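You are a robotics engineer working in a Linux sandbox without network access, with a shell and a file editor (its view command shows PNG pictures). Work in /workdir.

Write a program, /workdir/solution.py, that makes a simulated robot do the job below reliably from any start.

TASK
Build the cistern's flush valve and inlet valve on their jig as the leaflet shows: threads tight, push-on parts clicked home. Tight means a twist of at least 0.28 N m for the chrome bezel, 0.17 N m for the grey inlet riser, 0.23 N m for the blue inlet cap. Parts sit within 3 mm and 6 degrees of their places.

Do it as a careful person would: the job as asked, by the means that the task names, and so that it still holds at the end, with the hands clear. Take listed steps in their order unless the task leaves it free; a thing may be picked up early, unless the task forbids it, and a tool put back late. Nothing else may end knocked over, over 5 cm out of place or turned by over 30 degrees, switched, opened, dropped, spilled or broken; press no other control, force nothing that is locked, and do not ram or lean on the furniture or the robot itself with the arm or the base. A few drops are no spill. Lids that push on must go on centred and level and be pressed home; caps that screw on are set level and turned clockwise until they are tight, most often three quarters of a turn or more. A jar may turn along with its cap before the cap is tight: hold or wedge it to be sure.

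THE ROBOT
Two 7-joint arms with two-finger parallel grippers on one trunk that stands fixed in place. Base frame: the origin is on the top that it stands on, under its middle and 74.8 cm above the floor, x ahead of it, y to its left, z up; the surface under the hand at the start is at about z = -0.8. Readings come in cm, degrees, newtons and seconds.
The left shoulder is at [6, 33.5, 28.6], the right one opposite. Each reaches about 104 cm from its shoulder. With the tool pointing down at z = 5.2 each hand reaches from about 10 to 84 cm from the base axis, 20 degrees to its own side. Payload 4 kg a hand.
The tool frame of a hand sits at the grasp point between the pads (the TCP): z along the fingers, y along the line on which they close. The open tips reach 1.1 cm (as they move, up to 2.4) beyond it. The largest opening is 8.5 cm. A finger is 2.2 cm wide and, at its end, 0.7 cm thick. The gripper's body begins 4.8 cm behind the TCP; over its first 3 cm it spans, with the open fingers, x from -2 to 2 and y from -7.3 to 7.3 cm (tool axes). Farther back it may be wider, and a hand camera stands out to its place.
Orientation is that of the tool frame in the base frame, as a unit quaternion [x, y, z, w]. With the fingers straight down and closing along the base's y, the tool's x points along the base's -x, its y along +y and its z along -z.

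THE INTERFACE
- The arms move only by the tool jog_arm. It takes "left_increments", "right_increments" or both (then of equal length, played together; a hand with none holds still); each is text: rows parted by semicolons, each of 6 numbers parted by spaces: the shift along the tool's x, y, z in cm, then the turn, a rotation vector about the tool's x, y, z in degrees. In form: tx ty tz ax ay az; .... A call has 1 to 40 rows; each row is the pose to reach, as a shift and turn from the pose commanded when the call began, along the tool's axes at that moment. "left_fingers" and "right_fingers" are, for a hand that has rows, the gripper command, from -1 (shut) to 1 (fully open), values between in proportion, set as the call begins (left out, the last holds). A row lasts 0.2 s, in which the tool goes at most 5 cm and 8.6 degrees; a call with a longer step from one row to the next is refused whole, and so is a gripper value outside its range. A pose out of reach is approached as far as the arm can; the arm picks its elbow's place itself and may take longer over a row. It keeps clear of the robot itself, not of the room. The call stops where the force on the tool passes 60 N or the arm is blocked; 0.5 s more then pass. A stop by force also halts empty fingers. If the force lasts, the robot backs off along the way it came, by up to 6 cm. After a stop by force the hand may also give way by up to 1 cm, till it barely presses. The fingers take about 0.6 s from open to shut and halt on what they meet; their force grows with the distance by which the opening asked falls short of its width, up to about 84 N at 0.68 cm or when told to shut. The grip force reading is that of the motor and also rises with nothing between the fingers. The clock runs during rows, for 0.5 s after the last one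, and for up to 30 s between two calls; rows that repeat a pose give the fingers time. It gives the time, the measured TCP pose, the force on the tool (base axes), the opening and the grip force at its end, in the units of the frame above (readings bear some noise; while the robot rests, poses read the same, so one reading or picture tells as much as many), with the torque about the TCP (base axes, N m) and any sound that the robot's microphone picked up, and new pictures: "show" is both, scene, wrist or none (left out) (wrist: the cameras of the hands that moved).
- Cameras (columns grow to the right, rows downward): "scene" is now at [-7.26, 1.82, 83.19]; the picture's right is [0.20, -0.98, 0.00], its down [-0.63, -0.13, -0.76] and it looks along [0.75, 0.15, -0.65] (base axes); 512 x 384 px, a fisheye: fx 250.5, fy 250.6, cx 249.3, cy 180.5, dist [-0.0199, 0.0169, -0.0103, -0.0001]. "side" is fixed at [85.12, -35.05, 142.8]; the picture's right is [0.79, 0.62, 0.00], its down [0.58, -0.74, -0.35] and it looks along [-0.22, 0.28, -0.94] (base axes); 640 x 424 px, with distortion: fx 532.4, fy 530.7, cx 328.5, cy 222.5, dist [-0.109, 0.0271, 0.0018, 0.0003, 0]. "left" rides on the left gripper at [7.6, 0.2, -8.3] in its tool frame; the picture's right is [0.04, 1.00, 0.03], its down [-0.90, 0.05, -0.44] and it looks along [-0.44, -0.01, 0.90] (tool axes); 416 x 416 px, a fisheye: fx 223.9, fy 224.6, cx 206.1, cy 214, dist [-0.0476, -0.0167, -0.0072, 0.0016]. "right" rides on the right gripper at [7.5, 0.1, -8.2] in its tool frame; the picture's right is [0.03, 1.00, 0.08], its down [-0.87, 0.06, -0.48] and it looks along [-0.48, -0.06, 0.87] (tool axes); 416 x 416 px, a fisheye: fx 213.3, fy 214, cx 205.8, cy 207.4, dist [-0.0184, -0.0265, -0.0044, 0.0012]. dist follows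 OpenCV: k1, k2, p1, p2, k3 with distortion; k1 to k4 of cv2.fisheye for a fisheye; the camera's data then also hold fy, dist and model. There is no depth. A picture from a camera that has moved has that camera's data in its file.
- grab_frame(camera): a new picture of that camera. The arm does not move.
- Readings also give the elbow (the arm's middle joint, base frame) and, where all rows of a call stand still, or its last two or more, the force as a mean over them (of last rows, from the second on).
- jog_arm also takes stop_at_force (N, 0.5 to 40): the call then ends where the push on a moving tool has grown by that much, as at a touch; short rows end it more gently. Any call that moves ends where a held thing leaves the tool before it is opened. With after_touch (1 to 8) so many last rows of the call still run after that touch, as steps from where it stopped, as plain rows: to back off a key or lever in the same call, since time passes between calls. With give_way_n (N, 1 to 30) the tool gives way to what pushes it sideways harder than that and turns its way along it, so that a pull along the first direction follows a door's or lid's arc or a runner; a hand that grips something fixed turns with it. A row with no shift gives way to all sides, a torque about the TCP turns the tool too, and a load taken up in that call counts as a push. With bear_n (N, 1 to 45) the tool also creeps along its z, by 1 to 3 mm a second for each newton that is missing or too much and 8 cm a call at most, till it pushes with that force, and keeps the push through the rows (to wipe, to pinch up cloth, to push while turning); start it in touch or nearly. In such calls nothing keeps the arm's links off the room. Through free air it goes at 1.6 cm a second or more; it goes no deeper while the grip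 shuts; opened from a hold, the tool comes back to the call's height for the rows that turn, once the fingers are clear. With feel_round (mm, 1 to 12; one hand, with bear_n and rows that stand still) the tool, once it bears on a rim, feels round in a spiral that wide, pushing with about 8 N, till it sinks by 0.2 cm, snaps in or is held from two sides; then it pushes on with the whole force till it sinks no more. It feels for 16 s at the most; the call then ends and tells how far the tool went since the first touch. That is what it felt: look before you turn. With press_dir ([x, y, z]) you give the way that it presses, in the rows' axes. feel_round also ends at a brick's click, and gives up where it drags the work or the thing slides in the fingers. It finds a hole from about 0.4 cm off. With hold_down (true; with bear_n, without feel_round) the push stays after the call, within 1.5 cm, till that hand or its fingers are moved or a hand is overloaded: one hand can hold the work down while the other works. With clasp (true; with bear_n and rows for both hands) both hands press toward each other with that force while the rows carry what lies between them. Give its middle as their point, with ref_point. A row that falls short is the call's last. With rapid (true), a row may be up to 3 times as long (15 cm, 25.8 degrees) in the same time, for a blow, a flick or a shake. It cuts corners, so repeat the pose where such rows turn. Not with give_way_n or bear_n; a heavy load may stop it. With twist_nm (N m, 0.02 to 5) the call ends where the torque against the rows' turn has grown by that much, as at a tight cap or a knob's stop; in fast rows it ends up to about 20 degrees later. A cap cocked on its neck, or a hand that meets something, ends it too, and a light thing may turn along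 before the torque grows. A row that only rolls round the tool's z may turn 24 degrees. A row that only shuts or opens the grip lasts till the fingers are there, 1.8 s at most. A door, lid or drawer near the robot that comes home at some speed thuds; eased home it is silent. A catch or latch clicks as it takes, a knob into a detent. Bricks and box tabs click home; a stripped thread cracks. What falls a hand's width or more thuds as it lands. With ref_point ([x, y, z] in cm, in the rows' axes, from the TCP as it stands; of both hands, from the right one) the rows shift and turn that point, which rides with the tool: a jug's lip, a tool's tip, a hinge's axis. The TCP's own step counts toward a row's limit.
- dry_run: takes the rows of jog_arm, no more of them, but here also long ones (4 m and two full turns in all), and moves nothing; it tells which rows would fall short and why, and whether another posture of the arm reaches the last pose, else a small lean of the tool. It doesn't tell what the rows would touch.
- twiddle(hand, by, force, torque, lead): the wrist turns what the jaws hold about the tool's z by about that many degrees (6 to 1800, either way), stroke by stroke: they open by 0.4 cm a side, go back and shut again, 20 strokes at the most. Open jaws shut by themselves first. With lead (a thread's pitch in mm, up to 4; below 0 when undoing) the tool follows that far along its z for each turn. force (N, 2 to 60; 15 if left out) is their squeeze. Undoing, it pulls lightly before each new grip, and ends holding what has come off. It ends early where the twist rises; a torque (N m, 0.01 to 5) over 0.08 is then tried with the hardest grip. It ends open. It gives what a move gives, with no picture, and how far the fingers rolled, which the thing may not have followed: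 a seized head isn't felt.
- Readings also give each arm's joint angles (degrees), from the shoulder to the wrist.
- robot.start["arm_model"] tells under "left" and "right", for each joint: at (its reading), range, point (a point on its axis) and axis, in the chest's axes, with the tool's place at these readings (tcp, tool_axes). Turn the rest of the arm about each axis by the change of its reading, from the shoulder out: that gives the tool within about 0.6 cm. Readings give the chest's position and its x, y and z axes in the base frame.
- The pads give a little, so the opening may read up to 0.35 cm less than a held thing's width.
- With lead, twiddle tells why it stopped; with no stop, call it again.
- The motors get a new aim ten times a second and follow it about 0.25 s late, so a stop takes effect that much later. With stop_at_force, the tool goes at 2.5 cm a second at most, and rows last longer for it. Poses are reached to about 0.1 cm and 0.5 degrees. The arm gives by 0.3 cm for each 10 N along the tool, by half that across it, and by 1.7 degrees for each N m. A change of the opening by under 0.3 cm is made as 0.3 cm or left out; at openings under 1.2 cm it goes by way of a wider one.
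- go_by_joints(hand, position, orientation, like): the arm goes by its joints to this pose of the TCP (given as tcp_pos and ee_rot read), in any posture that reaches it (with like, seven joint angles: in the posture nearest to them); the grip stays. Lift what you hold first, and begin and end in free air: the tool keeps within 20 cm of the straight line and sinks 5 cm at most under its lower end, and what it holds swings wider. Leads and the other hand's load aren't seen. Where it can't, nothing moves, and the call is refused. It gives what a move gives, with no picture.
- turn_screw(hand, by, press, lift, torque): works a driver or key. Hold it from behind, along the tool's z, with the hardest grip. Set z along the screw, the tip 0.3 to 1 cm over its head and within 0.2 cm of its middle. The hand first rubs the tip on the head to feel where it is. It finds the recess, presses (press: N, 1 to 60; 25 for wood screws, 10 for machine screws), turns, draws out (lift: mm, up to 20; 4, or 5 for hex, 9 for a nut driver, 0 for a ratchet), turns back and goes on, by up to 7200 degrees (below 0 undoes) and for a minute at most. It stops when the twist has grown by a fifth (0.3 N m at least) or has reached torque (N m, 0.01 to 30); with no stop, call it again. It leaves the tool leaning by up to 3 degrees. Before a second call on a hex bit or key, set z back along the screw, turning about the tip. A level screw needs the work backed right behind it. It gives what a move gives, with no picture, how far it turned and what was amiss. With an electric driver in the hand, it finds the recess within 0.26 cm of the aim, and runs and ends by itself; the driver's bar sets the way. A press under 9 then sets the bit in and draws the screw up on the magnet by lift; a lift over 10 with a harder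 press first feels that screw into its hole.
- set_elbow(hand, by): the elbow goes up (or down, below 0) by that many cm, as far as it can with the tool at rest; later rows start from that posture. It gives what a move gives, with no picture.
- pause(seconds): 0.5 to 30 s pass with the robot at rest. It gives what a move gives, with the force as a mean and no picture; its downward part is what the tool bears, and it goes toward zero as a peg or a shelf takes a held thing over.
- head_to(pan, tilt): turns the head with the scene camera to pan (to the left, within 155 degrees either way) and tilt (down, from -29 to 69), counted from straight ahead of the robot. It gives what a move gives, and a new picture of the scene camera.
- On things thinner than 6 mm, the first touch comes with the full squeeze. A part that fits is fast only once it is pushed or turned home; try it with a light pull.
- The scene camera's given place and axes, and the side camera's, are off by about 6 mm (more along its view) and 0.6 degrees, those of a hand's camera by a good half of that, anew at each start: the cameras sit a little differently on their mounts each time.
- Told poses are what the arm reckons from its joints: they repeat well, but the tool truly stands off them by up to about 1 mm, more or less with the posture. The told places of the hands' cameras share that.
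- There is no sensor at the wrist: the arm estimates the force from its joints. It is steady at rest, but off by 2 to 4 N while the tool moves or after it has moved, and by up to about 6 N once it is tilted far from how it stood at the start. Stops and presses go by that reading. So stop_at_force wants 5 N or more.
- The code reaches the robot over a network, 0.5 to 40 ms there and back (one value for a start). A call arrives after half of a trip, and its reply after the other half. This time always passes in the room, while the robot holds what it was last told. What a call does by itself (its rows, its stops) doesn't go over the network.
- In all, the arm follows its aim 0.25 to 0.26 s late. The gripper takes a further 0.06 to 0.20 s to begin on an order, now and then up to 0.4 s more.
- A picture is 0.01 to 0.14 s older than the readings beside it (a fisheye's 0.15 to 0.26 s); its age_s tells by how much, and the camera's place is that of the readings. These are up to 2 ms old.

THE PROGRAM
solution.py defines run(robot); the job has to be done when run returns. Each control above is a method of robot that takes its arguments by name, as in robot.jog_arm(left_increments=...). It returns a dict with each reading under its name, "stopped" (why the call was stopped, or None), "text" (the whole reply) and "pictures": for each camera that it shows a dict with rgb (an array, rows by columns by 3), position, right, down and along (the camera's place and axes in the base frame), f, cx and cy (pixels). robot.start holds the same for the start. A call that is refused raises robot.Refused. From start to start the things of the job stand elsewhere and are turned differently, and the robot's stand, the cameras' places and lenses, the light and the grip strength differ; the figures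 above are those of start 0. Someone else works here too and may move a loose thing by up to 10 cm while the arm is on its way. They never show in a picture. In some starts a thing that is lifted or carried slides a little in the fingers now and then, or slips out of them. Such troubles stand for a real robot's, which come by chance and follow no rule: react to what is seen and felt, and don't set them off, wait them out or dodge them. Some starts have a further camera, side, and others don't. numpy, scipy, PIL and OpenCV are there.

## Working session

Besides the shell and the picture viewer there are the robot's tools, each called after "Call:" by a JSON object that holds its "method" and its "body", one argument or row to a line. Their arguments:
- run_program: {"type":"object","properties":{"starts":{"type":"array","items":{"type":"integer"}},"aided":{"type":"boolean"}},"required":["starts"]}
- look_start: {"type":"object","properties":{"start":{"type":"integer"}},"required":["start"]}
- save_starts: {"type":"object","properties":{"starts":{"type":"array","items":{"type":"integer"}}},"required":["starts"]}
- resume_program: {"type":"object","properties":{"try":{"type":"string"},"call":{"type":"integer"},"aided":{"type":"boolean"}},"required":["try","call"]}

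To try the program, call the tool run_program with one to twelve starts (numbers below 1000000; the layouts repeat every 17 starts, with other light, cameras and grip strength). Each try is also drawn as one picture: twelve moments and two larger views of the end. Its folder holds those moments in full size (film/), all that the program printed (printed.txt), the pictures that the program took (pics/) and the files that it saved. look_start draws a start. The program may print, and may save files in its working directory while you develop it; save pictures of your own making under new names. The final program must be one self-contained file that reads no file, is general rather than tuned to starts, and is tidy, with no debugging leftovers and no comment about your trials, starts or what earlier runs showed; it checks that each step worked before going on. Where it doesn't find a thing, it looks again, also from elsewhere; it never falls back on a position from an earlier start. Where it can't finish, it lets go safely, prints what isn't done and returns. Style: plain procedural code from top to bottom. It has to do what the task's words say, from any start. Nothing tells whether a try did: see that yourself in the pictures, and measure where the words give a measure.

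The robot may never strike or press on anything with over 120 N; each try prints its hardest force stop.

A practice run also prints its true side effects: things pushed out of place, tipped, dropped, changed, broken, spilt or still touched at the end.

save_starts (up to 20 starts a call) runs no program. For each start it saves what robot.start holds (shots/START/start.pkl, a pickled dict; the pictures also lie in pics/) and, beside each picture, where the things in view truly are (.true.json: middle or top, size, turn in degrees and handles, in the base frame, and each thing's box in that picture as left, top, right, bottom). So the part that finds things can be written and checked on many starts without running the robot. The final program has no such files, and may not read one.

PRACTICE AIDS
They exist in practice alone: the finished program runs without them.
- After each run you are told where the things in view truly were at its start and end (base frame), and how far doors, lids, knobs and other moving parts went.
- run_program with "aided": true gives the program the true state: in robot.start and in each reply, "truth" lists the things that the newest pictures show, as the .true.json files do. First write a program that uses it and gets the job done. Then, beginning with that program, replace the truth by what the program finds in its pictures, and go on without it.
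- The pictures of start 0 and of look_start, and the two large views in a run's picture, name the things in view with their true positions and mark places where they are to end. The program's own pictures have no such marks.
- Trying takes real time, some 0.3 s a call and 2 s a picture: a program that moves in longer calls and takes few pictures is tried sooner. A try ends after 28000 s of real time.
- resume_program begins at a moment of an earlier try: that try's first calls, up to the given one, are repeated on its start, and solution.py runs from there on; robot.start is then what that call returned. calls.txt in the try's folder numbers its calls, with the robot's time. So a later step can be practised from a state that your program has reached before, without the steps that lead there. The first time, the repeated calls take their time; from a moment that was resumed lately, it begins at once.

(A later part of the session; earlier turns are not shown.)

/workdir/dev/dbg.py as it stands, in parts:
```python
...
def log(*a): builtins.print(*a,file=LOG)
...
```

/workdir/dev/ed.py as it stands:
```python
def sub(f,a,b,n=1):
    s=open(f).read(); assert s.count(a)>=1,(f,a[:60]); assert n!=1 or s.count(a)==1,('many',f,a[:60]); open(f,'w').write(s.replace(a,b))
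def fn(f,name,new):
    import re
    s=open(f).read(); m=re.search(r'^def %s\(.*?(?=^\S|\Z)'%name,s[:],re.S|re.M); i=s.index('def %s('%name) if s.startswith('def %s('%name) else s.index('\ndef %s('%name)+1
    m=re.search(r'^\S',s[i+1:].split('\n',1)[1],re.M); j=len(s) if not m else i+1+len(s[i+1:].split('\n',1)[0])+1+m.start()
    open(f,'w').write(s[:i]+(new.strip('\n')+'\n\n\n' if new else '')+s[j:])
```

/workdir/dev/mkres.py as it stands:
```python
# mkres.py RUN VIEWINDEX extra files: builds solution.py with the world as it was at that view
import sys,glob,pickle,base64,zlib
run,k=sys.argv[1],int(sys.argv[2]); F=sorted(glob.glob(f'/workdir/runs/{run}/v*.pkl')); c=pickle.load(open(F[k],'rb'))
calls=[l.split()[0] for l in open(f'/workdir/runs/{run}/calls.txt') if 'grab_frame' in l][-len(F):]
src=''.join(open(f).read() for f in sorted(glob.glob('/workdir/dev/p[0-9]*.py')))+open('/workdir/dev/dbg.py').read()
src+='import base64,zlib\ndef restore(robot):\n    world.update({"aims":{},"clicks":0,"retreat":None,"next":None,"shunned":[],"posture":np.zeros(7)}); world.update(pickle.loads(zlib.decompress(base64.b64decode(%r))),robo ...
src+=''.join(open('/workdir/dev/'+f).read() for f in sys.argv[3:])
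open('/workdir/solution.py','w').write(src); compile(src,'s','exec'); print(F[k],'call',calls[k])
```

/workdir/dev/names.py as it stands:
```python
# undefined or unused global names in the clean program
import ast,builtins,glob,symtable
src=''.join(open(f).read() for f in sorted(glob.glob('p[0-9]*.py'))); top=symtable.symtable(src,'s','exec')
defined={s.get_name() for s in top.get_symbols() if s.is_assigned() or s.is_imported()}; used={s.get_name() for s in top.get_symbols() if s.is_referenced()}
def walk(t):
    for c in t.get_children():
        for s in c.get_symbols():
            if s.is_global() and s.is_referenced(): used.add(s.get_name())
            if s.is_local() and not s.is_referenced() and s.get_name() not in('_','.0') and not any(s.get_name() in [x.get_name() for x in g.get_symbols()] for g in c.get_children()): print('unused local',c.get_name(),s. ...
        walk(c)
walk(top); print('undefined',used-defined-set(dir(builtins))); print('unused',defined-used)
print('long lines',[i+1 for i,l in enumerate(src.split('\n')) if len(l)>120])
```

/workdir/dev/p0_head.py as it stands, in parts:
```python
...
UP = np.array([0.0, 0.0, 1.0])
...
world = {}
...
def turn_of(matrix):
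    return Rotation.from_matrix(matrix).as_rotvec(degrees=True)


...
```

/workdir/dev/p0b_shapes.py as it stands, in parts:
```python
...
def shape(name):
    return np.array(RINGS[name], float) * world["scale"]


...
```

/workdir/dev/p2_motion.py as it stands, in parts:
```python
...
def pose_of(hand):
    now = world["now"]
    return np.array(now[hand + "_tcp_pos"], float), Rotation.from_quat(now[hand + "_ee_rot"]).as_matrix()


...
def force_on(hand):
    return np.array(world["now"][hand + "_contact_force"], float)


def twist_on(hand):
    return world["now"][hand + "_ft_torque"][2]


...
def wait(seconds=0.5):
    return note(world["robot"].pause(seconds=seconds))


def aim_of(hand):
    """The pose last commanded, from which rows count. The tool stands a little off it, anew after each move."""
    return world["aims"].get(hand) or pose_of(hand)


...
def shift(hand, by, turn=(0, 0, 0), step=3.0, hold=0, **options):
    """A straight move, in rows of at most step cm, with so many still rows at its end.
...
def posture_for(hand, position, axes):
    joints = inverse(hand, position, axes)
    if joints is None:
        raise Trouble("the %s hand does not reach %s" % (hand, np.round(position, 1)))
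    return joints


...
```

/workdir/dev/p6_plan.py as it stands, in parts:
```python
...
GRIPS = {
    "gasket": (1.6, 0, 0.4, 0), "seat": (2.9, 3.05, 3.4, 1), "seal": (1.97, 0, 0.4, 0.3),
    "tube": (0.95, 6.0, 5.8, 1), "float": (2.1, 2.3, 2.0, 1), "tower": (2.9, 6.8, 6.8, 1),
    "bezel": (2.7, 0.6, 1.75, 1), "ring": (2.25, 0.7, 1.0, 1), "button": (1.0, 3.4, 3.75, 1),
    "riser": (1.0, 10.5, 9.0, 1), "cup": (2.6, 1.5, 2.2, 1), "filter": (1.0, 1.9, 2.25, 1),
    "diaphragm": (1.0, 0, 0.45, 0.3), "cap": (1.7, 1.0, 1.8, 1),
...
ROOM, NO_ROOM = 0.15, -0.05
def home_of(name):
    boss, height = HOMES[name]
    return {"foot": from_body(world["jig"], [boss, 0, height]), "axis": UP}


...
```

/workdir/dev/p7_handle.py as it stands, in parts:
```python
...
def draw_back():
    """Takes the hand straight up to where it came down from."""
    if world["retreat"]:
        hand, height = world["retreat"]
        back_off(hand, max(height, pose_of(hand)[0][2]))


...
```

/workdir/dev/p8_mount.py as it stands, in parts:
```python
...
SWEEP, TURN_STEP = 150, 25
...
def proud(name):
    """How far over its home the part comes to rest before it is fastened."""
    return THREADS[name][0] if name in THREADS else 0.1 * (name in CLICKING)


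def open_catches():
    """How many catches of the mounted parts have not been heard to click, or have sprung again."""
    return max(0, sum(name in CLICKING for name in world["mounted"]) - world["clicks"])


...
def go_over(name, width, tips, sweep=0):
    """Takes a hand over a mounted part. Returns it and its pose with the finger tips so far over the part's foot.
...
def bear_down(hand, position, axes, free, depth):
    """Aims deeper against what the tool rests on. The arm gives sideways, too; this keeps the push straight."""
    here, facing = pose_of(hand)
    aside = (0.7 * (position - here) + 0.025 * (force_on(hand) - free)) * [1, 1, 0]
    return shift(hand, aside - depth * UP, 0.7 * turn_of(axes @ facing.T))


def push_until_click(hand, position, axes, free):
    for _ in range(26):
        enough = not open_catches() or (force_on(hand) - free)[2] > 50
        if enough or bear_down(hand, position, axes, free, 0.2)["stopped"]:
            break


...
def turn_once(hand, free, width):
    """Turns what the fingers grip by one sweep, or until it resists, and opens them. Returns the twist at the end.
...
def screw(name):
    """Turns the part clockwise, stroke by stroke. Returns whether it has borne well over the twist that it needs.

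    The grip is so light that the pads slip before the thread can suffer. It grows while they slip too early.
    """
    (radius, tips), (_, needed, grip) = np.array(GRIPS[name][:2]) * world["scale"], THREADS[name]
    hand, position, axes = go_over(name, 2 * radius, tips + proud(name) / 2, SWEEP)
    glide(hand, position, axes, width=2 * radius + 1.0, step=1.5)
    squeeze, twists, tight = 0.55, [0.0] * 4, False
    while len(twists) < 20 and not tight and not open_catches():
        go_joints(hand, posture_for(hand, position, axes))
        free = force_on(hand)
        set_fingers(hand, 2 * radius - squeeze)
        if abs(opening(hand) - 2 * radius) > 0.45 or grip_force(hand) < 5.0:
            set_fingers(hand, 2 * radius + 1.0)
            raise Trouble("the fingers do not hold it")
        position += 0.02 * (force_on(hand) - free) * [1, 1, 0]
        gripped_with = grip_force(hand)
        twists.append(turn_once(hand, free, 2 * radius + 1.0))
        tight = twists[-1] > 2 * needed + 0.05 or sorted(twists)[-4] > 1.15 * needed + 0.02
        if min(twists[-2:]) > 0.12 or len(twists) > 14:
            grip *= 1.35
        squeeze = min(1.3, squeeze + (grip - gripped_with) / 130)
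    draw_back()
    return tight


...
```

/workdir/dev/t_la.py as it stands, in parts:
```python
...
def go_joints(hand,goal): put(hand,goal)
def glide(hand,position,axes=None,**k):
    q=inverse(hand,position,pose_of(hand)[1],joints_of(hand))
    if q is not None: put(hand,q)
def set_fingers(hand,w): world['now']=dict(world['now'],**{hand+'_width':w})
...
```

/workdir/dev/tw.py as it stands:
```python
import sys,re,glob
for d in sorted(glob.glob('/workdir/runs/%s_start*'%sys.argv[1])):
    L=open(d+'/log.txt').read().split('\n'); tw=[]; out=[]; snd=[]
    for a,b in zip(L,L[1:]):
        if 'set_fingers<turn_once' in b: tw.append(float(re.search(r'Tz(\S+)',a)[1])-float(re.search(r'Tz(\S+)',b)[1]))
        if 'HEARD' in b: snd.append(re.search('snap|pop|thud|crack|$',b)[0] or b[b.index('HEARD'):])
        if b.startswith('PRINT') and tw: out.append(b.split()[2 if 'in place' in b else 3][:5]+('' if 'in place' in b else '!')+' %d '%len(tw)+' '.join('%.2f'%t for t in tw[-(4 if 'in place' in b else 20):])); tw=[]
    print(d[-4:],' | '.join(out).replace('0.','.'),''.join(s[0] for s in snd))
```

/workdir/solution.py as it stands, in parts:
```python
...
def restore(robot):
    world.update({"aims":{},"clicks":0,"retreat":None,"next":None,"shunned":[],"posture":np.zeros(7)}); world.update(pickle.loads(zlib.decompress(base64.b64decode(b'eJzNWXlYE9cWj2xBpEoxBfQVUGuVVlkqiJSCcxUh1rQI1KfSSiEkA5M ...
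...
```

```bash
cd /workdir/dev; grep "go_joints<turn_once\|HEARD" ../runs/048_start1017/log.txt | cut -c1-150 ; python3 tw.py 048
```

```text
   go_joints<turn_once<_run_c t722 r [44.18 -7.7  19.33]  F [-2.8 -1.6 13.7] Tz0.05 w 4.19 2.0 e[-3  7 74]  HEARD pop
   glide t725 r [44.2  -7.77 19.87]  F [ 0.  -0.4 -0.5] Tz-0.05 w 4.19 0.2 e[0 0 1]  HEARD snap
   go_joints<turn_once<_run_c t731 r [44.15 -7.76 19.33]  F [-4.6 -2.9 11.5] Tz-0.05 w 4.19 2.9 e[-8  2 62]  
   go_joints<turn_once<_run_c t733 r [44.06 -7.7  19.3 ]  F [-4.1 -3.1 11.8] Tz0.02 w 4.19 2.7 e[-9  6 59]  
   go_joints<turn_once<_run_c t735 r [44.   -7.62 19.28]  F [-4.7 -1.4 10.6] Tz0.09 w 4.19 2.2 e[-6  8 57]  
   go_joints<turn_once<_run_c t737 r [43.96 -7.49 19.29]  F [-2.6 -1.5 11.9] Tz0.10 w 4.19 1.8 e[-4 13 58]  
   go_joints<turn_once<_run_c t739 r [44.   -7.4  19.27]  F [-1.5 -2.  11.7] Tz0.15 w 4.19 1.4 e[ 4  9 56]  
   go_joints<turn_once<_run_c t741 r [44.07 -7.3  19.26]  F [-2.5 -0.9 11.2] Tz0.03 w 4.19 1.8 e[ 7 10 55]  
   go_joints<turn_once<_run_c t757 r [44.14 -7.75 19.27]  F [-4.9 -2.4  9.3] Tz0.02 w 4.19 2.7 e[-6  0 56]  
   go_joints<turn_once<_run_c t759 r [44.06 -7.69 19.24]  F [-4.9 -5.   9.9] Tz0.10 w 4.19 2.1 e[-8  6 53]  
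   go_joints<turn_once<_run_c t761 r [44.01 -7.62 19.23]  F [-3.3  0.5 10.7] Tz0.07 w 4.19 3.0 e[-5  7 52]  
   go_joints<turn_once<_run_c t763 r [43.99 -7.51 19.23]  F [-2.8 -1.   8.8] Tz0.06 w 4.19 0.9 e[-2 11 52]  
   go_joints<turn_once<_run_c t765 r [44.03 -7.42 19.22]  F [-3.5  0.   8.1] Tz0.10 w 4.19 1.7 e[ 4  9 51]  
   go_joints<turn_once<_run_c t767 r [44.09 -7.34 19.22]  F [-1.2 -1.7  9.7] Tz0.15 w 4.19 1.9 e[ 6  8 51]  
   go_joints<turn_once<_run_c t783 r [44.17 -7.73 19.22]  F [-5.6 -1.9  8.9] Tz0.03 w 4.19 2.0 e[-6  5 51]  
   go_joints<turn_once<_run_c t785 r [44.09 -7.67 19.19]  F [-3.2 -1.4  9.4] Tz0.09 w 4.19 1.9 e[-8  6 48]  
   go_joints<turn_once<_run_c t787 r [44.01 -7.6  19.18]  F [-3.1 -0.5  8.5] Tz0.00 w 4.19 1.6 e[-8  7 47]  
   go_joints<turn_once<_run_c t789 r [43.96 -7.48 19.16]  F [-1.3 -0.6  7.1] Tz-0.14 w 4.19 1.4 e[-5 12 45]  
   go_joints<turn_once<_run_c t791 r [44.   -7.43 19.15]  F [-2.5 -0.6  8.5] Tz0.09 w 4.19 0.8 e[ 4  5 44]  
   go_joints<turn_once<_run_c t793 r [44.08 -7.33 19.17]  F [-0.9 -0.9  6.9] Tz0.03 w 4.19 1.0 e[ 8 10 46]  
   go_joints<turn_once<_run_c t808 r [44.2  -7.77 19.13]  F [-4.7 -2.4  7.8] Tz0.04 w 4.19 1.2 e[-7  0 42]  
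   go_joints<turn_once<_run_c t810 r [44.12 -7.72 19.1 ]  F [-4.2 -3.2  6.3] Tz0.19 w 4.19 1.7 e[-8  5 39]  
   go_joints<turn_once<_run_c t812 r [44.06 -7.63 19.13]  F [-4.1 -0.4  6.9] Tz0.01 w 4.19 1.0 e[-6  9 42]  
   go_joints<turn_once<_run_c t814 r [44.04 -7.54 19.11]  F [-3.8  0.9  7.7] Tz0.14 w 4.19 0.3 e[-2  9 40]  
   go_joints<turn_once<_run_c t816 r [44.01 -7.43 19.11]  F [-2.6 -0.6  7.8] Tz0.05 w 4.19 0.5 e[-3 11 40]  
   go_joints<turn_once<_run_c t818 r [44.05 -7.37 19.08]  F [-2.2 -0.5  7.6] Tz0.02 w 4.19 0.4 e[ 4  6 37]  
   go_joints<turn_once<_run_c t834 r [44.12 -7.7  19.08]  F [-0.1 -2.1  8.6] Tz-0.11 w 4.19 1.6 e[-6  4 37]  
   go_joints<turn_once<_run_c t836 r [44.08 -7.66 19.09]  F [-3.7 -1.5  7.4] Tz0.09 w 4.19 1.4 e[-4  4 38]  
   go_joints<turn_once<_run_c t838 r [44.02 -7.55 19.07]  F [-1.5 -0.6  8. ] Tz0.05 w 4.19 1.1 e[-6 11 36]  
   go_joints<turn_once<_run_c t840 r [44.06 -7.46 19.06]  F [-1.3  0.5  5.6] Tz-0.06 w 4.19 0.0 e[ 4  9 35]  
   go_joints<turn_once<_run_c t842 r [44.06 -7.39 19.04]  F [-0.4 -1.6  5.1] Tz0.02 w 4.19 1.0 e[ 0  7 33]  
   go_joints<turn_once<_run_c t844 r [44.1  -7.34 19.03]  F [ 1.  -1.   5.2] Tz0.09 w 4.19 0.2 e[ 4  5 32]  
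   go_joints<turn_once<_run_c t860 r [44.14 -7.72 19.03]  F [-2.3 -0.7  6. ] Tz-0.03 w 4.19 1.5 e[-6  3 32]  
   go_joints<turn_once<_run_c t862 r [44.1  -7.68 19.02]  F [-1.5 -1.8  6.9] Tz0.14 w 4.19 0.7 e[-4  4 31]  
   go_joints<turn_once<_run_c t864 r [44.08 -7.6  19.  ]  F [-2.  -1.   5.5] Tz0.05 w 4.19 0.4 e[-2  8 29]  
   go_joints<turn_once<_run_c t866 r [44.06 -7.56 18.99]  F [-0.4  0.8  4.6] Tz0.03 w 4.19 0.8 e[-2  4 28]  
   go_joints<turn_once<_run_c t868 r [44.09 -7.46 18.99]  F [-1.2  0.7  5.3] Tz-0.01 w 4.16 0.2 e[ 3 10 28]  
   go_joints<turn_once<_run_c t870 r [44.1  -7.41 18.95]  F [-0.7 -0.5  6.1] Tz0.08 w 4.19 0.8 e[ 1  5 24]  
   go_joints<turn_once<_run_c t886 r [44.1  -7.73 18.96]  F [-3.7 -2.2  6.6] Tz0.13 w 4.19 1.4 e[-6  6 25]  
   go_joints<turn_once<_run_c t888 r [44.11 -7.64 18.96]  F [-1.5 -2.   2.6] Tz-0.02 w 4.16 0.1 e[ 1  9 25]  
   go_joints<turn_once<_run_c t890 r [44.1  -7.59 18.95]  F [-2.  -0.3  3. ] Tz0.10 w 4.19 0.7 e[-1  5 24]  
   go_joints<turn_once<_run_c t892 r [44.07 -7.54 18.94]  F [-0.6  1.2  3. ] Tz-0.11 w 4.19 0.1 e[-3  5 23]  
   go_joints<turn_once<_run_c t894 r [44.12 -7.52 18.94]  F [-0.6 -2.5  3.4] Tz0.04 w 4.19 0.8 e[ 5  2 23]  
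   go_joints<turn_once<_run_c t896 r [44.13 -7.55 18.93]  F [-0.7 -1.9  3.3] Tz0.01 w 4.19 0.2 e[ 1 -3 22]  
   go_joints<turn_once<_run_c t912 r [44.19 -7.7  18.91]  F [-2.  -0.3  4.2] Tz0.08 w 4.19 1.4 e[-1  8 20]  
   go_joints<turn_once<_run_c t914 r [44.15 -7.67 18.9 ]  F [-1.4 -2.1  4.2] Tz0.07 w 4.19 0.5 e[-4  3 19]  
   go_joints<turn_once<_run_c t916 r [44.11 -7.61 18.89]  F [-2.  -0.9  2.9] Tz0.10 w 4.19 0.7 e[-4  6 18]  
   go_joints<turn_once<_run_c t918 r [44.21 -7.58 18.89]  F [ 1.  -1.2  3.2] Tz0.03 w 4.19 0.9 e[10  3 18]  
   go_joints<turn_once<_run_c t920 r [44.25 -7.61 18.87]  F [-0.1 -3.2  4.7] Tz0.18 w 4.19 0.1 e[ 4 -3 16]  
   go_joints<turn_once<_run_c t922 r [44.27 -7.66 18.87]  F [-0.5 -1.3  4.6] Tz0.20 w 4.19 0.4 e[ 2 -5 16]  
   go_joints<turn_once<screw< t946 r [44.25 -7.45 17.35]  F [-2.  -3.1 11.1] Tz1.15 w 5.18 35.9 e[ 2  5 54]  
1017 bezel 10 .00 .00 .01 1.05 ps
```

```bash
cd /workdir/dev
cat > r7.py <<'E'
def show(hand,tag):
    wait()
    for cam in ('scene',hand):
        r=world['robot'].grab_frame(camera=cam)
        for t in r.get('truth') or []:
            if any(k in t['name'] for k in ('seat','tower','bezel','tube','blue float','gasket')): log(tag,cam,{k:v for k,v in t.items() if k not in ('box','size','boxes')})
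def run(robot):
    restore(robot); world['room']=ROOM; world['next']='bezel'
    world['parts']['bezel']=home_of('bezel'); world['mounted'].append('bezel'); draw_back()
    name='bezel'
    radius, tips = np.array(GRIPS[name][:2]) * world["scale"]
    hand, position, axes = go_over(name, 2 * radius, tips + proud(name) / 2, SWEEP)
    show(hand,'BEFORE')
    glide(hand, position, axes, width=2 * radius + 1.0, step=1.5)
    for k in range(4):
        go_joints(hand, posture_for(hand, position, axes))
        free = force_on(hand)
        set_fingers(hand, 2 * radius - 0.55)
        turn_once(hand, free, None)
        if open_catches(): break
        set_fingers(hand, 2 * radius + 1.0)
    wait(5)
    show(hand,'POPPED')
    for k in range(6):
        shift(hand,0.15*UP)
    show(hand,'LIFTED')
    shift(hand,-0.6*UP)
    set_fingers(hand, 2 * radius + 1.0)
    show(hand,'AFTER')
    draw_back()
E
python3 mkres.py 044_start1017 61 r7.py
```

```text
/workdir/runs/044_start1017/v061_putin-bezel.pkl call 526
```

Call:
{"method": "resume_program", "body": {
  "try": "044_start1017",
  "call": 526,
  "aided": true
}}

```text
start 1017: the program ran to its end; ended at 750 s after 40 calls; force stops 0; side effects: none; picture: runs/049_start1017/film.png
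truly, at the start (base frame, cm): black base gasket middle [34.3, -23.6, -0.4]; red flush seal middle [43.2, 2.9, -0.4]; white overflow tube middle [18.8, -6.7, 4.4], turned 127.0 degrees; blue float middle [10.4, -4.7, 1.0], turned 142.0 degrees; green centre button middle [37.3, -0.9, 1.7], turned -136.0 degrees; black float cup middle [45.6, -16.8, 1.2], turned -84.0 degrees; yellow inlet filter middle [55.0, -26.8, 0.9], turned -84.0 degrees; orange diaphragm middle [53.1, -19.3, -0.3], turned 73.0 degrees; grey valve seat middle [38.9, -15.1, 1.4], turned 115.0 degrees; white valve tower middle [19.5, 19.3, 2.1], turned -179.0 degrees; chrome bezel middle [17.9, 0.5, 0.3], turned -16.0 degrees; teal ring button middle [60.2, -15.9, 0.0], turned -101.0 degrees; grey inlet riser middle [72.4, -4.0, 7.7], turned -14.0 degrees; blue inlet cap middle [67.8, -17.0, 0.9], turned -9.0 degrees; leaflet middle [62.6, 17.8, 11.6], turned -18.0 degrees
truly, at the end (base frame, cm): black base gasket middle [44.3, -7.6, 3.0]; green centre button middle [37.3, -0.9, 1.7], turned -136.0 degrees; black float cup middle [45.6, -16.8, 1.2], turned -84.0 degrees; yellow inlet filter middle [55.0, -26.8, 0.9], turned -84.0 degrees; orange diaphragm middle [53.1, -19.3, -0.3], turned 73.0 degrees; grey valve seat middle [44.2, -7.6, 2.7], turned 69.0 degrees; white valve tower middle [44.2, -7.5, 10.1], turned -150.0 degrees; chrome bezel middle [44.2, -7.5, 16.2], turned 154.0 degrees; teal ring button middle [60.2, -15.9, 0.0], turned -101.0 degrees; grey inlet riser middle [72.4, -4.0, 7.7], turned -14.0 degrees; blue inlet cap middle [67.8, -17.0, 0.9], turned -9.0 degrees; leaflet middle [62.6, 17.8, 11.6], turned -18.0 degrees
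```

```bash
cd /workdir/dev; cat ../runs/049_start1017/log.txt | cut -c1-210
```

```text
   back_off<draw_back t707 r [44.23 -7.56 22.43]  F [-1.6 -0.5 -1.8] Tz-0.05 w 8.51 0.1 e[-1 -1  0]  
   set_fingers<go_over t708 r [44.23 -7.56 22.43]  F [-1.6 -0.6 -1.8] Tz-0.05 w 8.51 0.0 e[0 0 0]  
   go_joints<route<travel<go_ t712 r [44.16 -7.63 22.16]  F [ 0.1 -0.9 -0.6] Tz0.07 w 8.51 0.0 e[ 0 -5  0]  
   wait<look<go_over t713 r [44.16 -7.62 22.17]  F [ 0.2 -1.  -0.5] Tz0.07 w 8.51 0.0 e[ 0 -4  1]  
 home bezel [ 0.02 -0.17  0.  ] score 0.58
   wait<show<_run_code t714 r [44.16 -7.62 22.17]  F [ 0.1 -0.9 -0.5] Tz0.07 w 8.51 0.0 e[ 0 -4  1]  
BEFORE scene {'name': 'white valve tower', 'centre': [44.2, -7.6, 10.0], 'yaw': -149.0, 'tilt': 0, 'foot_top_z': [4.3, 15.7]}
BEFORE scene {'name': 'chrome bezel', 'centre': [44.2, -7.6, 16.1], 'yaw': -55.0, 'tilt': 0, 'foot_top_z': [15.0, 17.2]}
BEFORE right {'name': 'white valve tower', 'centre': [44.2, -7.6, 10.0], 'yaw': -149.0, 'tilt': 0, 'foot_top_z': [4.3, 15.7]}
BEFORE right {'name': 'chrome bezel', 'centre': [44.2, -7.6, 16.1], 'yaw': -55.0, 'tilt': 0, 'foot_top_z': [15.0, 17.2]}
   glide t716 r [44.18 -7.74 17.41]  F [-1.  -1.8 -1.3] Tz0.10 w 6.34 0.1 e[1 1 4]  
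   go_joints<_run_code<_run_m t716 r [44.16 -7.76 17.38]  F [-1.3 -1.3 -1.3] Tz0.14 w 6.34 0.0 e[-1 -1  1]  
   set_fingers<_run_code t718 r [44.17 -7.76 17.39]  F [-0.6 -1.2 -1.1] Tz0.15 w 5.18 35.7 e[ 0 -1  2]  
   bear_down<turn_once t718 r [44.19 -7.75 17.39]  F [-1.8 -1.9  4.5] Tz0.15 w 5.18 36.0 e[ 0  0 32]  
   bear_down<turn_once t719 r [44.2  -7.75 17.39]  F [-2.8 -2.6  8.2] Tz0.17 w 5.18 36.3 e[ 4  2 57]  
   go_joints<turn_once<_run_c t721 r [44.14 -7.73 17.37]  F [-2.7 -5.  11.1] Tz0.03 w 5.18 36.1 e[-6  2 55]  
   go_joints<turn_once<_run_c t723 r [44.07 -7.69 17.37]  F [-3.1 -2.4  9. ] Tz0.17 w 5.18 36.2 e[-7  4 55]  
   go_joints<turn_once<_run_c t725 r [44.03 -7.62 17.34]  F [-4.8 -1.  10.2] Tz0.20 w 5.18 36.2 e[-4  7 52]  
   go_joints<turn_once<_run_c t727 r [43.99 -7.55 17.34]  F [-0.9 -2.   8.4] Tz0.04 w 5.18 36.0 e[-4  7 52]  
   go_joints<turn_once<_run_c t729 r [44.01 -7.46 17.33]  F [-1.9 -1.   7.7] Tz0.03 w 5.18 35.8 e[ 2  9 51]  
   go_joints<turn_once<_run_c t731 r [44.09 -7.4  17.28]  F [-0.2 -1.   9.3] Tz-0.03 w 5.18 36.3 e[ 8  6 46]  HEARD pop
   turn_once t732 r [44.08 -7.39 17.29]  F [-0.1 -2.   6.2] Tz-0.03 w 5.18 36.2 e[ 4  5 29]  
   set_fingers<turn_once t733 r [44.08 -7.39 17.28]  F [ 0.  -2.   6.1] Tz-0.04 w 5.18 36.0 e[ 4  5 28]  
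   wait<_run_code<_run_module t738 r [44.08 -7.39 17.28]  F [-0.1 -1.9  6.2] Tz-0.06 w 5.18 36.0 e[ 4  5 28]  
   wait<show<_run_code t739 r [44.08 -7.38 17.28]  F [-0.1 -1.9  6.2] Tz-0.06 w 5.18 35.7 e[ 4  6 28]  
POPPED scene {'name': 'white valve tower', 'centre': [44.2, -7.6, 10.0], 'yaw': -150.0, 'tilt': 0, 'foot_top_z': [4.3, 15.7]}
POPPED scene {'name': 'chrome bezel', 'centre': [44.2, -7.5, 16.0], 'yaw': 154.0, 'tilt': 0, 'foot_top_z': [14.9, 17.1]}
POPPED right {'name': 'black base gasket', 'centre': [44.3, -7.6, 3.0], 'corners': [[46.9, -8.3, 3.3], [45.7, -5.2, 2.6], [41.9, -6.4, 3.3], [43.3, -10.1, 3.3]], 'top_z': 3.3}
POPPED right {'name': 'grey valve seat', 'centre': [44.2, -7.6, 2.7], 'yaw': 69.0, 'tilt': 0, 'foot_top_z': [0.5, 4.9]}
POPPED right {'name': 'white valve tower', 'centre': [44.2, -7.6, 10.0], 'yaw': -150.0, 'tilt': 0, 'foot_top_z': [4.3, 15.7]}
POPPED right {'name': 'chrome bezel', 'centre': [44.2, -7.5, 16.0], 'yaw': 154.0, 'tilt': 0, 'foot_top_z': [14.9, 17.1]}
   _run_code t740 r [44.1  -7.38 17.28]  F [-0.9 -1.7  4.5] Tz-0.07 w 5.18 35.5 e[ 6  6 13]  
   _run_code t741 r [44.06 -7.43 17.29]  F [-2.4 -0.5 -0.3] Tz-0.07 w 5.18 35.7 e[ 2  1 -1]  
   _run_code t742 r [44.09 -7.37 17.65]  F [-1.  -0.9  1.3] Tz0.00 w 5.18 36.5 e[ 5  7 20]  
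   _run_code t742 r [44.04 -7.41 17.53]  F [ 0.3 -1.2 -2. ] Tz0.10 w 5.18 36.4 e[ 0  3 -7]  
   _run_code t743 r [44.01 -7.43 17.74]  F [-1.  -2.1 -2.4] Tz0.04 w 5.18 35.6 e[-3  1 -1]  
   _run_code t744 r [44.03 -7.42 17.85]  F [-1.9 -1.9 -1.4] Tz-0.06 w 5.18 35.7 e[-1  2 -5]  
   wait<show<_run_code t745 r [44.02 -7.42 17.85]  F [-1.9 -2.  -1.6] Tz-0.05 w 5.18 35.7 e[-2  2 -5]  
LIFTED scene {'name': 'black base gasket', 'centre': [44.3, -7.6, 3.0], 'corners': [[46.9, -8.3, 3.3], [45.7, -5.2, 2.6], [41.9, -6.4, 3.3], [43.3, -10.1, 3.3]], 'top_z': 3.3}
LIFTED scene {'name': 'grey valve seat', 'centre': [44.2, -7.6, 2.7], 'yaw': 69.0, 'tilt': 0, 'foot_top_z': [0.5, 4.9]}
LIFTED scene {'name': 'white valve tower', 'centre': [44.1, -7.6, 10.5], 'yaw': -150.0, 'tilt': 0, 'foot_top_z': [4.8, 16.2]}
LIFTED scene {'name': 'chrome bezel', 'centre': [44.1, -7.6, 16.6], 'yaw': 154.0, 'tilt': 0, 'foot_top_z': [15.5, 17.7]}
LIFTED right {'name': 'black base gasket', 'centre': [44.3, -7.6, 3.0], 'corners': [[46.9, -8.3, 3.3], [45.7, -5.2, 2.6], [41.9, -6.4, 3.3], [43.3, -10.1, 3.3]], 'top_z': 3.3}
LIFTED right {'name': 'grey valve seat', 'centre': [44.2, -7.6, 2.7], 'yaw': 69.0, 'tilt': 0, 'foot_top_z': [0.5, 4.9]}
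LIFTED right {'name': 'white valve tower', 'centre': [44.1, -7.6, 10.5], 'yaw': -150.0, 'tilt': 0, 'foot_top_z': [4.8, 16.2]}
LIFTED right {'name': 'chrome bezel', 'centre': [44.1, -7.6, 16.6], 'yaw': 154.0, 'tilt': 0, 'foot_top_z': [15.5, 17.7]}
   _run_code t746 r [44.06 -7.39 17.41]  F [-0.1 -0.6  3. ] Tz-0.05 w 5.18 36.4 e[ 2  5 11]  
   set_fingers<_run_code t747 r [44.07 -7.39 17.31]  F [-0.6  0.5  1. ] Tz-0.09 w 6.34 0.5 e[3 5 1]  
   wait<show<_run_code t748 r [44.07 -7.39 17.32]  F [-0.6  0.5  0.9] Tz-0.08 w 6.34 0.2 e[3 5 2]  
AFTER scene {'name': 'black base gasket', 'centre': [44.3, -7.6, 3.0], 'corners': [[46.9, -8.3, 3.3], [45.7, -5.2, 2.6], [41.9, -6.4, 3.3], [43.3, -10.1, 3.3]], 'top_z': 3.3}
AFTER scene {'name': 'grey valve seat', 'centre': [44.2, -7.6, 2.7], 'yaw': 69.0, 'tilt': 0, 'foot_top_z': [0.5, 4.9]}
AFTER scene {'name': 'white valve tower', 'centre': [44.2, -7.5, 10.1], 'yaw': -150.0, 'tilt': 0, 'foot_top_z': [4.4, 15.8]}
AFTER scene {'name': 'chrome bezel', 'centre': [44.2, -7.5, 16.2], 'yaw': 154.0, 'tilt': 0, 'foot_top_z': [15.1, 17.2]}
AFTER right {'name': 'black base gasket', 'centre': [44.3, -7.6, 3.0], 'corners': [[46.9, -8.3, 3.3], [45.7, -5.2, 2.6], [41.9, -6.4, 3.3], [43.3, -10.1, 3.3]], 'top_z': 3.3}
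AFTER right {'name': 'grey valve seat', 'centre': [44.2, -7.6, 2.7], 'yaw': 69.0, 'tilt': 0, 'foot_top_z': [0.5, 4.9]}
AFTER right {'name': 'white valve tower', 'centre': [44.2, -7.5, 10.1], 'yaw': -150.0, 'tilt': 0, 'foot_top_z': [4.4, 15.8]}
AFTER right {'name': 'chrome bezel', 'centre': [44.2, -7.5, 16.2], 'yaw': 154.0, 'tilt': 0, 'foot_top_z': [15.1, 17.2]}
   back_off<draw_back t750 r [44.03 -7.45 22.18]  F [-0.4  0.  -0.7] Tz-0.04 w 6.34 0.0 e[-1 -1  2]  
```

```bash
cd /workdir/dev
cat > r8.py <<'E'
def run(robot):
    restore(robot); world['room']=ROOM; world['next']='bezel'
    world['parts']['bezel']=home_of('bezel'); world['mounted'].append('bezel'); draw_back()
    width = 2 * shape("tower")[0, 3]
    hand, position, axes = go_over("tower", width, 8.0 * world["scale"])
    glide(hand, position, axes, width=width + 1.0, step=1.5)
    for rep in range(3):
        glide(hand, position, axes)
        free = force_on(hand)
        set_fingers(hand, width - 1.0)
        p0=pose_of(hand)
        for k in range(20):
            shift(hand,0.15*UP if rep<2 else np.array([0,0.08,0]))
            if open_catches(): break
        glide(hand,*p0)
        push_until_click(hand, *p0, free)
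        shift(hand, 0.9 * (pose_of(hand)[0] - aim_of(hand)[0]))
        set_fingers(hand, width + 1.0)
    draw_back()
E
python3 mkres.py 044_start1017 61 r8.py
```

```text
/workdir/runs/044_start1017/v061_putin-bezel.pkl call 526
```

Call:
{"method": "resume_program", "body": {
  "try": "044_start1017",
  "call": 526
}}

```text
start 1017: the program ran to its end; ended at 760 s after 65 calls; force stops 0; side effects: none; picture: runs/050_start1017/film.png
truly, at the start (base frame, cm): black base gasket middle [34.3, -23.6, -0.4]; red flush seal middle [43.2, 2.9, -0.4]; white overflow tube middle [18.8, -6.7, 4.4], turned 127.0 degrees; blue float middle [10.4, -4.7, 1.0], turned 142.0 degrees; green centre button middle [37.3, -0.9, 1.7], turned -136.0 degrees; black float cup middle [45.6, -16.8, 1.2], turned -84.0 degrees; yellow inlet filter middle [55.0, -26.8, 0.9], turned -84.0 degrees; orange diaphragm middle [53.1, -19.3, -0.3], turned 73.0 degrees; grey valve seat middle [38.9, -15.1, 1.4], turned 115.0 degrees; white valve tower middle [19.5, 19.3, 2.1], turned -179.0 degrees; chrome bezel middle [17.9, 0.5, 0.3], turned -16.0 degrees; teal ring button middle [60.2, -15.9, 0.0], turned -101.0 degrees; grey inlet riser middle [72.4, -4.0, 7.7], turned -14.0 degrees; blue inlet cap middle [67.8, -17.0, 0.9], turned -9.0 degrees; leaflet middle [62.6, 17.8, 11.6], turned -18.0 degrees
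truly, at the end (base frame, cm): black base gasket middle [44.3, -7.6, 3.0]; green centre button middle [37.3, -0.9, 1.7], turned -136.0 degrees; black float cup middle [45.6, -16.8, 1.2], turned -84.0 degrees; yellow inlet filter middle [55.0, -26.8, 0.9], turned -84.0 degrees; orange diaphragm middle [53.1, -19.3, -0.3], turned 73.0 degrees; grey valve seat middle [44.2, -7.6, 2.7], turned 69.0 degrees; white valve tower middle [44.2, -7.6, 10.0], turned -149.0 degrees; chrome bezel middle [44.2, -7.6, 16.1], turned -55.0 degrees; teal ring button middle [60.2, -15.9, 0.0], turned -101.0 degrees; grey inlet riser middle [72.4, -4.0, 7.7], turned -14.0 degrees; blue inlet cap middle [67.8, -17.0, 0.9], turned -9.0 degrees; leaflet middle [62.6, 17.8, 11.6], turned -18.0 degrees
```

```bash
cd /workdir/dev; cat ../runs/050_start1017/log.txt | cut -c1-130 | sed -n '6,120p'
```

```text
   glide t712 r [44.2  -7.63 14.02]  F [-0.4 -0.8 -0.5] Tz0.01 w 6.72 0.3 e[ 2 -2 -4]  
   glide t713 r [44.18 -7.64 14.06]  F [-0.3 -0.9 -1.1] Tz-0.01 w 6.72 0.1 e[ 0 -3  0]  
   set_fingers<_run_code t714 r [44.18 -7.6  14.1 ]  F [-1.8  1.3 -1.1] Tz0.00 w 5.7 80.9 e[0 1 4]  
   _run_code t715 r [44.17 -7.6  14.1 ]  F [-1.1  1.3 -4.4] Tz0.00 w 5.7 81.1 e[ -1   1 -11]  
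   _run_code t716 r [44.17 -7.6  14.1 ]  F [ -0.2   1.7 -10.1] Tz0.01 w 5.7 81.6 e[ -1   1 -26]  
   _run_code t716 r [44.17 -7.6  14.1 ]  F [  0.    1.7 -13.5] Tz0.01 w 5.7 81.7 e[ -1   1 -41]  
   _run_code t717 r [44.34 -7.47 15.06]  F [ 0.  -0.9  3.5] Tz0.02 w 5.7 80.6 e[16 14 40]  HEARD pop
   glide t718 r [44.18 -7.65 14.21]  F [0.  0.3 0.7] Tz-0.10 w 5.7 81.2 e[ 0 -5 11]  
   bear_down<push_until_click t718 r [44.25 -7.58 14.19]  F [-0.6 -0.1  5.6] Tz-0.16 w 5.7 81.6 e[ 6 -5 29]  
   bear_down<push_until_click t719 r [44.22 -7.58 14.18]  F [0.  0.  9.3] Tz-0.18 w 5.7 81.2 e[ 9 -5 48]  
   bear_down<push_until_click t720 r [44.22 -7.56 14.18]  F [-0.6 -0.7 13.1] Tz-0.17 w 5.7 81.2 e[11 -4 68]  
   bear_down<push_until_click t721 r [44.23 -7.55 14.18]  F [-1.6 -1.2 17. ] Tz-0.17 w 5.7 82.3 e[15 -1 88]  
   bear_down<push_until_click t721 r [44.2  -7.56 14.17]  F [-0.9 -2.3 19.3] Tz-0.12 w 5.7 81.8 e[ 19   3 107]  
   bear_down<push_until_click t722 r [44.2  -7.56 14.17]  F [-1.4 -2.6 22.8] Tz-0.12 w 5.7 81.9 e[ 22   9 127]  
   bear_down<push_until_click t723 r [44.24 -7.55 14.17]  F [-1.  -1.9 26.9] Tz-0.13 w 5.7 81.6 e[ 30  17 147]  
   bear_down<push_until_click t724 r [44.21 -7.57 14.16]  F [-1.5 -1.8 29.1] Tz-0.10 w 5.7 81.7 e[ 33  21 166]  
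   bear_down<push_until_click t724 r [44.21 -7.57 14.16]  F [-2.  -2.3 32.7] Tz-0.10 w 5.7 81.8 e[ 38  25 186]  
   bear_down<push_until_click t725 r [44.15 -7.61 14.08]  F [-2.7 -0.6 36.1] Tz0.05 w 5.7 81.5 e[ 39  27 198]  HEARD snap
   _run_code t726 r [44.16 -7.59 14.08]  F [-0.8  0.7  2.7] Tz0.02 w 5.7 81.5 e[ 5  5 20]  
   set_fingers<_run_code t727 r [44.06 -7.66 13.87]  F [ 0.1 -1.2 -1.3] Tz-0.06 w 6.69 0.0 e[-5 -2 -1]  
   glide t728 r [44.16 -7.59 14.08]  F [-0.1  0.4 -1. ] Tz-0.06 w 6.69 0.1 e[-2  2  2]  
   set_fingers<_run_code t729 r [44.16 -7.58 14.11]  F [-0.5  0.8 -0.3] Tz-0.04 w 5.7 86.4 e[-2  3  5]  
   _run_code t730 r [44.16 -7.58 14.11]  F [ 0.1  1.1 -3.5] Tz-0.05 w 5.7 86.4 e[ -2   3 -10]  
   _run_code t731 r [44.15 -7.58 14.11]  F [ 0.8  1.6 -9. ] Tz-0.04 w 5.7 85.8 e[ -3   3 -25]  
   _run_code t732 r [44.15 -7.59 14.11]  F [  1.1   1.6 -12.7] Tz-0.04 w 5.7 86.3 e[ -3   2 -40]  
   _run_code t732 r [44.15 -7.59 14.11]  F [  1.7   2.1 -17.5] Tz-0.05 w 5.7 86.4 e[ -3   2 -55]  
   _run_code t733 r [44.19 -7.56 14.87]  F [-0.5 -1.6 -0.5] Tz-0.09 w 5.7 86.3 e[1 5 6]  HEARD pop
   glide t734 r [44.12 -7.61 14.22]  F [-0.2 -1.   2.5] Tz-0.07 w 5.7 85.5 e[-4 -3 11]  
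   bear_down<push_until_click t734 r [44.13 -7.6  14.22]  F [-0.8 -1.4  6. ] Tz-0.07 w 5.7 86.2 e[-6 -1 31]  
   bear_down<push_until_click t735 r [44.23 -7.56 14.21]  F [-1.7 -1.1  8.4] Tz-0.10 w 5.7 86.3 e[ 4  7 50]  
   bear_down<push_until_click t736 r [44.2  -7.6  14.21]  F [-2.5 -2.3 11.1] Tz-0.13 w 5.7 86.5 e[10  8 70]  
   bear_down<push_until_click t737 r [44.2  -7.6  14.21]  F [-3.  -2.3 14.6] Tz-0.12 w 5.7 86.7 e[19 13 90]  
   bear_down<push_until_click t738 r [44.15 -7.61 14.2 ]  F [-2.2 -1.7 18. ] Tz-0.16 w 5.7 86.1 e[ 24  17 109]  
   bear_down<push_until_click t738 r [44.13 -7.59 14.19]  F [-1.5 -1.4 21.9] Tz-0.14 w 5.7 86.9 e[ 26  23 128]  
   bear_down<push_until_click t739 r [44.16 -7.58 14.19]  F [-1.5 -1.2 25.3] Tz-0.13 w 5.7 86.3 e[ 31  27 148]  
   bear_down<push_until_click t740 r [44.16 -7.6  14.19]  F [-2.4 -0.6 28.4] Tz-0.10 w 5.7 86.4 e[ 34  29 168]  
   bear_down<push_until_click t740 r [44.16 -7.6  14.18]  F [-3.2 -1.2 32. ] Tz-0.11 w 5.7 86.2 e[ 40  30 187]  
   bear_down<push_until_click t741 r [44.14 -7.6  14.1 ]  F [-2.2 -1.3 32.4] Tz-0.24 w 5.7 86.8 e[ 46  33 199]  HEARD snap
   _run_code t742 r [44.16 -7.59 14.1 ]  F [-0.2  0.2  1.4] Tz-0.18 w 5.7 86.1 e[ 7  4 20]  
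   set_fingers<_run_code t744 r [44.16 -7.59 14.1 ]  F [-1.2 -0.8 -1.6] Tz-0.04 w 6.69 0.0 e[ 7  4 20]  
   glide t744 r [44.16 -7.59 14.1 ]  F [-1.2 -0.8 -1.6] Tz-0.03 w 6.69 0.1 e[-2  2  4]  
   set_fingers<_run_code t746 r [44.15 -7.59 14.12]  F [-1.2 -0.5 -1. ] Tz-0.04 w 5.7 86.6 e[-3  2  6]  
   _run_code t746 r [44.15 -7.59 14.12]  F [-1.2 -0.6 -0.9] Tz-0.03 w 5.7 86.5 e[-3 -6  6]  
   _run_code t747 r [44.16 -7.57 14.12]  F [-2.2 -2.5 -1.6] Tz-0.02 w 5.7 86.5 e[ -2 -12   6]  
   _run_code t748 r [44.19 -7.43 14.11]  F [-2.1 -3.8 -0.4] Tz0.00 w 5.7 86.7 e[ 1 -6  5]  HEARD pop
   glide t749 r [44.15 -7.51 14.1 ]  F [-0.8 -1.2 -0.4] Tz0.00 w 5.7 86.4 e[ 0  8 -2]  
   bear_down<push_until_click t749 r [44.14 -7.56 14.1 ]  F [-1.5  0.3  3. ] Tz-0.01 w 5.7 86.8 e[-2 10 18]  
   bear_down<push_until_click t750 r [44.15 -7.55 14.1 ]  F [-1.8 -0.1  6.3] Tz0.02 w 5.7 86.3 e[-1 10 38]  
   bear_down<push_until_click t751 r [44.16 -7.55 14.1 ]  F [-2.5 -1.   8.9] Tz0.03 w 5.7 86.4 e[ 2 11 58]  
   bear_down<push_until_click t752 r [44.16 -7.56 14.1 ]  F [-2.9  0.  12.3] Tz0.02 w 5.7 86.8 e[ 5 13 78]  
   bear_down<push_until_click t752 r [44.15 -7.55 14.1 ]  F [-2.3 -0.7 15.8] Tz0.03 w 5.7 86.9 e[ 9 14 98]  
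   bear_down<push_until_click t753 r [44.15 -7.55 14.1 ]  F [-3.  -1.5 19.7] Tz0.04 w 5.7 86.7 e[ 12  17 118]  
   bear_down<push_until_click t754 r [44.17 -7.55 14.1 ]  F [-4.1 -2.1 23.7] Tz0.09 w 5.7 86.5 e[ 19  22 138]  
   bear_down<push_until_click t754 r [44.16 -7.55 14.1 ]  F [-3.6 -2.8 27.5] Tz0.09 w 5.7 87.3 e[ 26  28 158]  
   bear_down<push_until_click t755 r [44.16 -7.55 14.09]  F [-2.2 -2.1 30.5] Tz0.10 w 5.7 86.2 e[ 33  35 177]  
   bear_down<push_until_click t756 r [44.16 -7.56 14.09]  F [-2.6 -1.2 33.9] Tz0.08 w 5.7 86.5 e[ 36  40 197]  
   bear_down<push_until_click t757 r [44.16 -7.56 14.09]  F [-3.4 -1.9 37.8] Tz0.24 w 5.7 87.0 e[ 40  44 217]  HEARD snap
   _run_code t757 r [44.18 -7.55 14.11]  F [-0.3 -1.8  4.5] Tz0.32 w 5.7 86.3 e[ 6  5 24]  
   set_fingers<_run_code t759 r [44.12 -7.57 13.92]  F [-1.6 -2.6 -0.7] Tz-0.07 w 6.69 0.6 e[0 3 5]  
   back_off<draw_back t760 r [44.05 -7.6  21.11]  F [-0.8  0.1 -1.2] Tz0.03 w 6.69 0.1 e[-7  0  1]  
```

```bash
cd /workdir/dev; cp bak44/p8_mount.py bak44/p9_run.py .
python3 - <<'E'
from ed import *
fn('p8_mount.py','turn_once','''
def turn_once(hand, free, width, on_tower):
    """Turns what the fingers grip by one sweep, or until it resists, and opens them. Returns the twist at the end.

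    The tower's catch springs at a pull or a slight side load, so there the hand pushes lightly and goes along sideways.
    """
    gripped, clockwise = pose_of(hand), world["arms"][hand]["sense"] * np.eye(7)[6]
    for depth in (0.2,) if on_tower else (0.3, 0.25):
        bear_down(hand, *gripped, free, depth)
    for _ in range(SWEEP // TURN_STEP):
        position, axes = aim_of(hand)
        if on_tower:
            position = np.r_[pose_of(hand)[0][:2], position[2]]
        go_joints(hand, posture_for(hand, position, axes) + TURN_STEP * clockwise)
        if turn_of(pose_of(hand)[1] @ aim_of(hand)[1].T)[2] > 1.1 or open_catches():
            break
    shift(hand, 0.4 * (pose_of(hand)[0] - aim_of(hand)[0]))
    twist = twist_on(hand)
    set_fingers(hand, width)
    return twist - twist_on(hand)
''')
sub('p8_mount.py','turn_once(hand, free, 2 * radius + 1.0))','turn_once(hand, free, 2 * radius + 1.0, name == "bezel"))')
E
python3 names.py | tail -3; python3 mkres.py 044_start1017 61 r5.py
```

```text
undefined set()
unused {'run'}
long lines []
/workdir/runs/044_start1017/v061_putin-bezel.pkl call 526
```

Call:
{"method": "resume_program", "body": {
  "try": "044_start1017",
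  "call": 526
}}

```text
start 1017: the program ran to its end; ended at 906 s after 103 calls; force stops 0; side effects: none; picture: runs/051_start1017/film.png
truly, at the start (base frame, cm): black base gasket middle [34.3, -23.6, -0.4]; red flush seal middle [43.2, 2.9, -0.4]; white overflow tube middle [18.8, -6.7, 4.4], turned 127.0 degrees; blue float middle [10.4, -4.7, 1.0], turned 142.0 degrees; green centre button middle [37.3, -0.9, 1.7], turned -136.0 degrees; black float cup middle [45.6, -16.8, 1.2], turned -84.0 degrees; yellow inlet filter middle [55.0, -26.8, 0.9], turned -84.0 degrees; orange diaphragm middle [53.1, -19.3, -0.3], turned 73.0 degrees; grey valve seat middle [38.9, -15.1, 1.4], turned 115.0 degrees; white valve tower middle [19.5, 19.3, 2.1], turned -179.0 degrees; chrome bezel middle [17.9, 0.5, 0.3], turned -16.0 degrees; teal ring button middle [60.2, -15.9, 0.0], turned -101.0 degrees; grey inlet riser middle [72.4, -4.0, 7.7], turned -14.0 degrees; blue inlet cap middle [67.8, -17.0, 0.9], turned -9.0 degrees; leaflet middle [62.6, 17.8, 11.6], turned -18.0 degrees
truly, at the end (base frame, cm): black base gasket middle [44.3, -7.6, 3.0]; green centre button middle [37.3, -0.9, 1.7], turned -136.0 degrees; black float cup middle [45.6, -16.8, 1.2], turned -84.0 degrees; yellow inlet filter middle [55.0, -26.8, 0.9], turned -84.0 degrees; orange diaphragm middle [53.1, -19.3, -0.3], turned 73.0 degrees; white valve tower middle [44.2, -7.6, 10.0], turned -149.0 degrees; chrome bezel middle [44.2, -7.6, 15.6], turned -145.0 degrees; teal ring button middle [60.2, -15.9, 0.0], turned -101.0 degrees; grey inlet riser middle [72.4, -4.0, 7.7], turned -14.0 degrees; blue inlet cap middle [67.8, -17.0, 0.9], turned -9.0 degrees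; leaflet middle [62.6, 17.8, 11.6], turned -18.0 degrees
```

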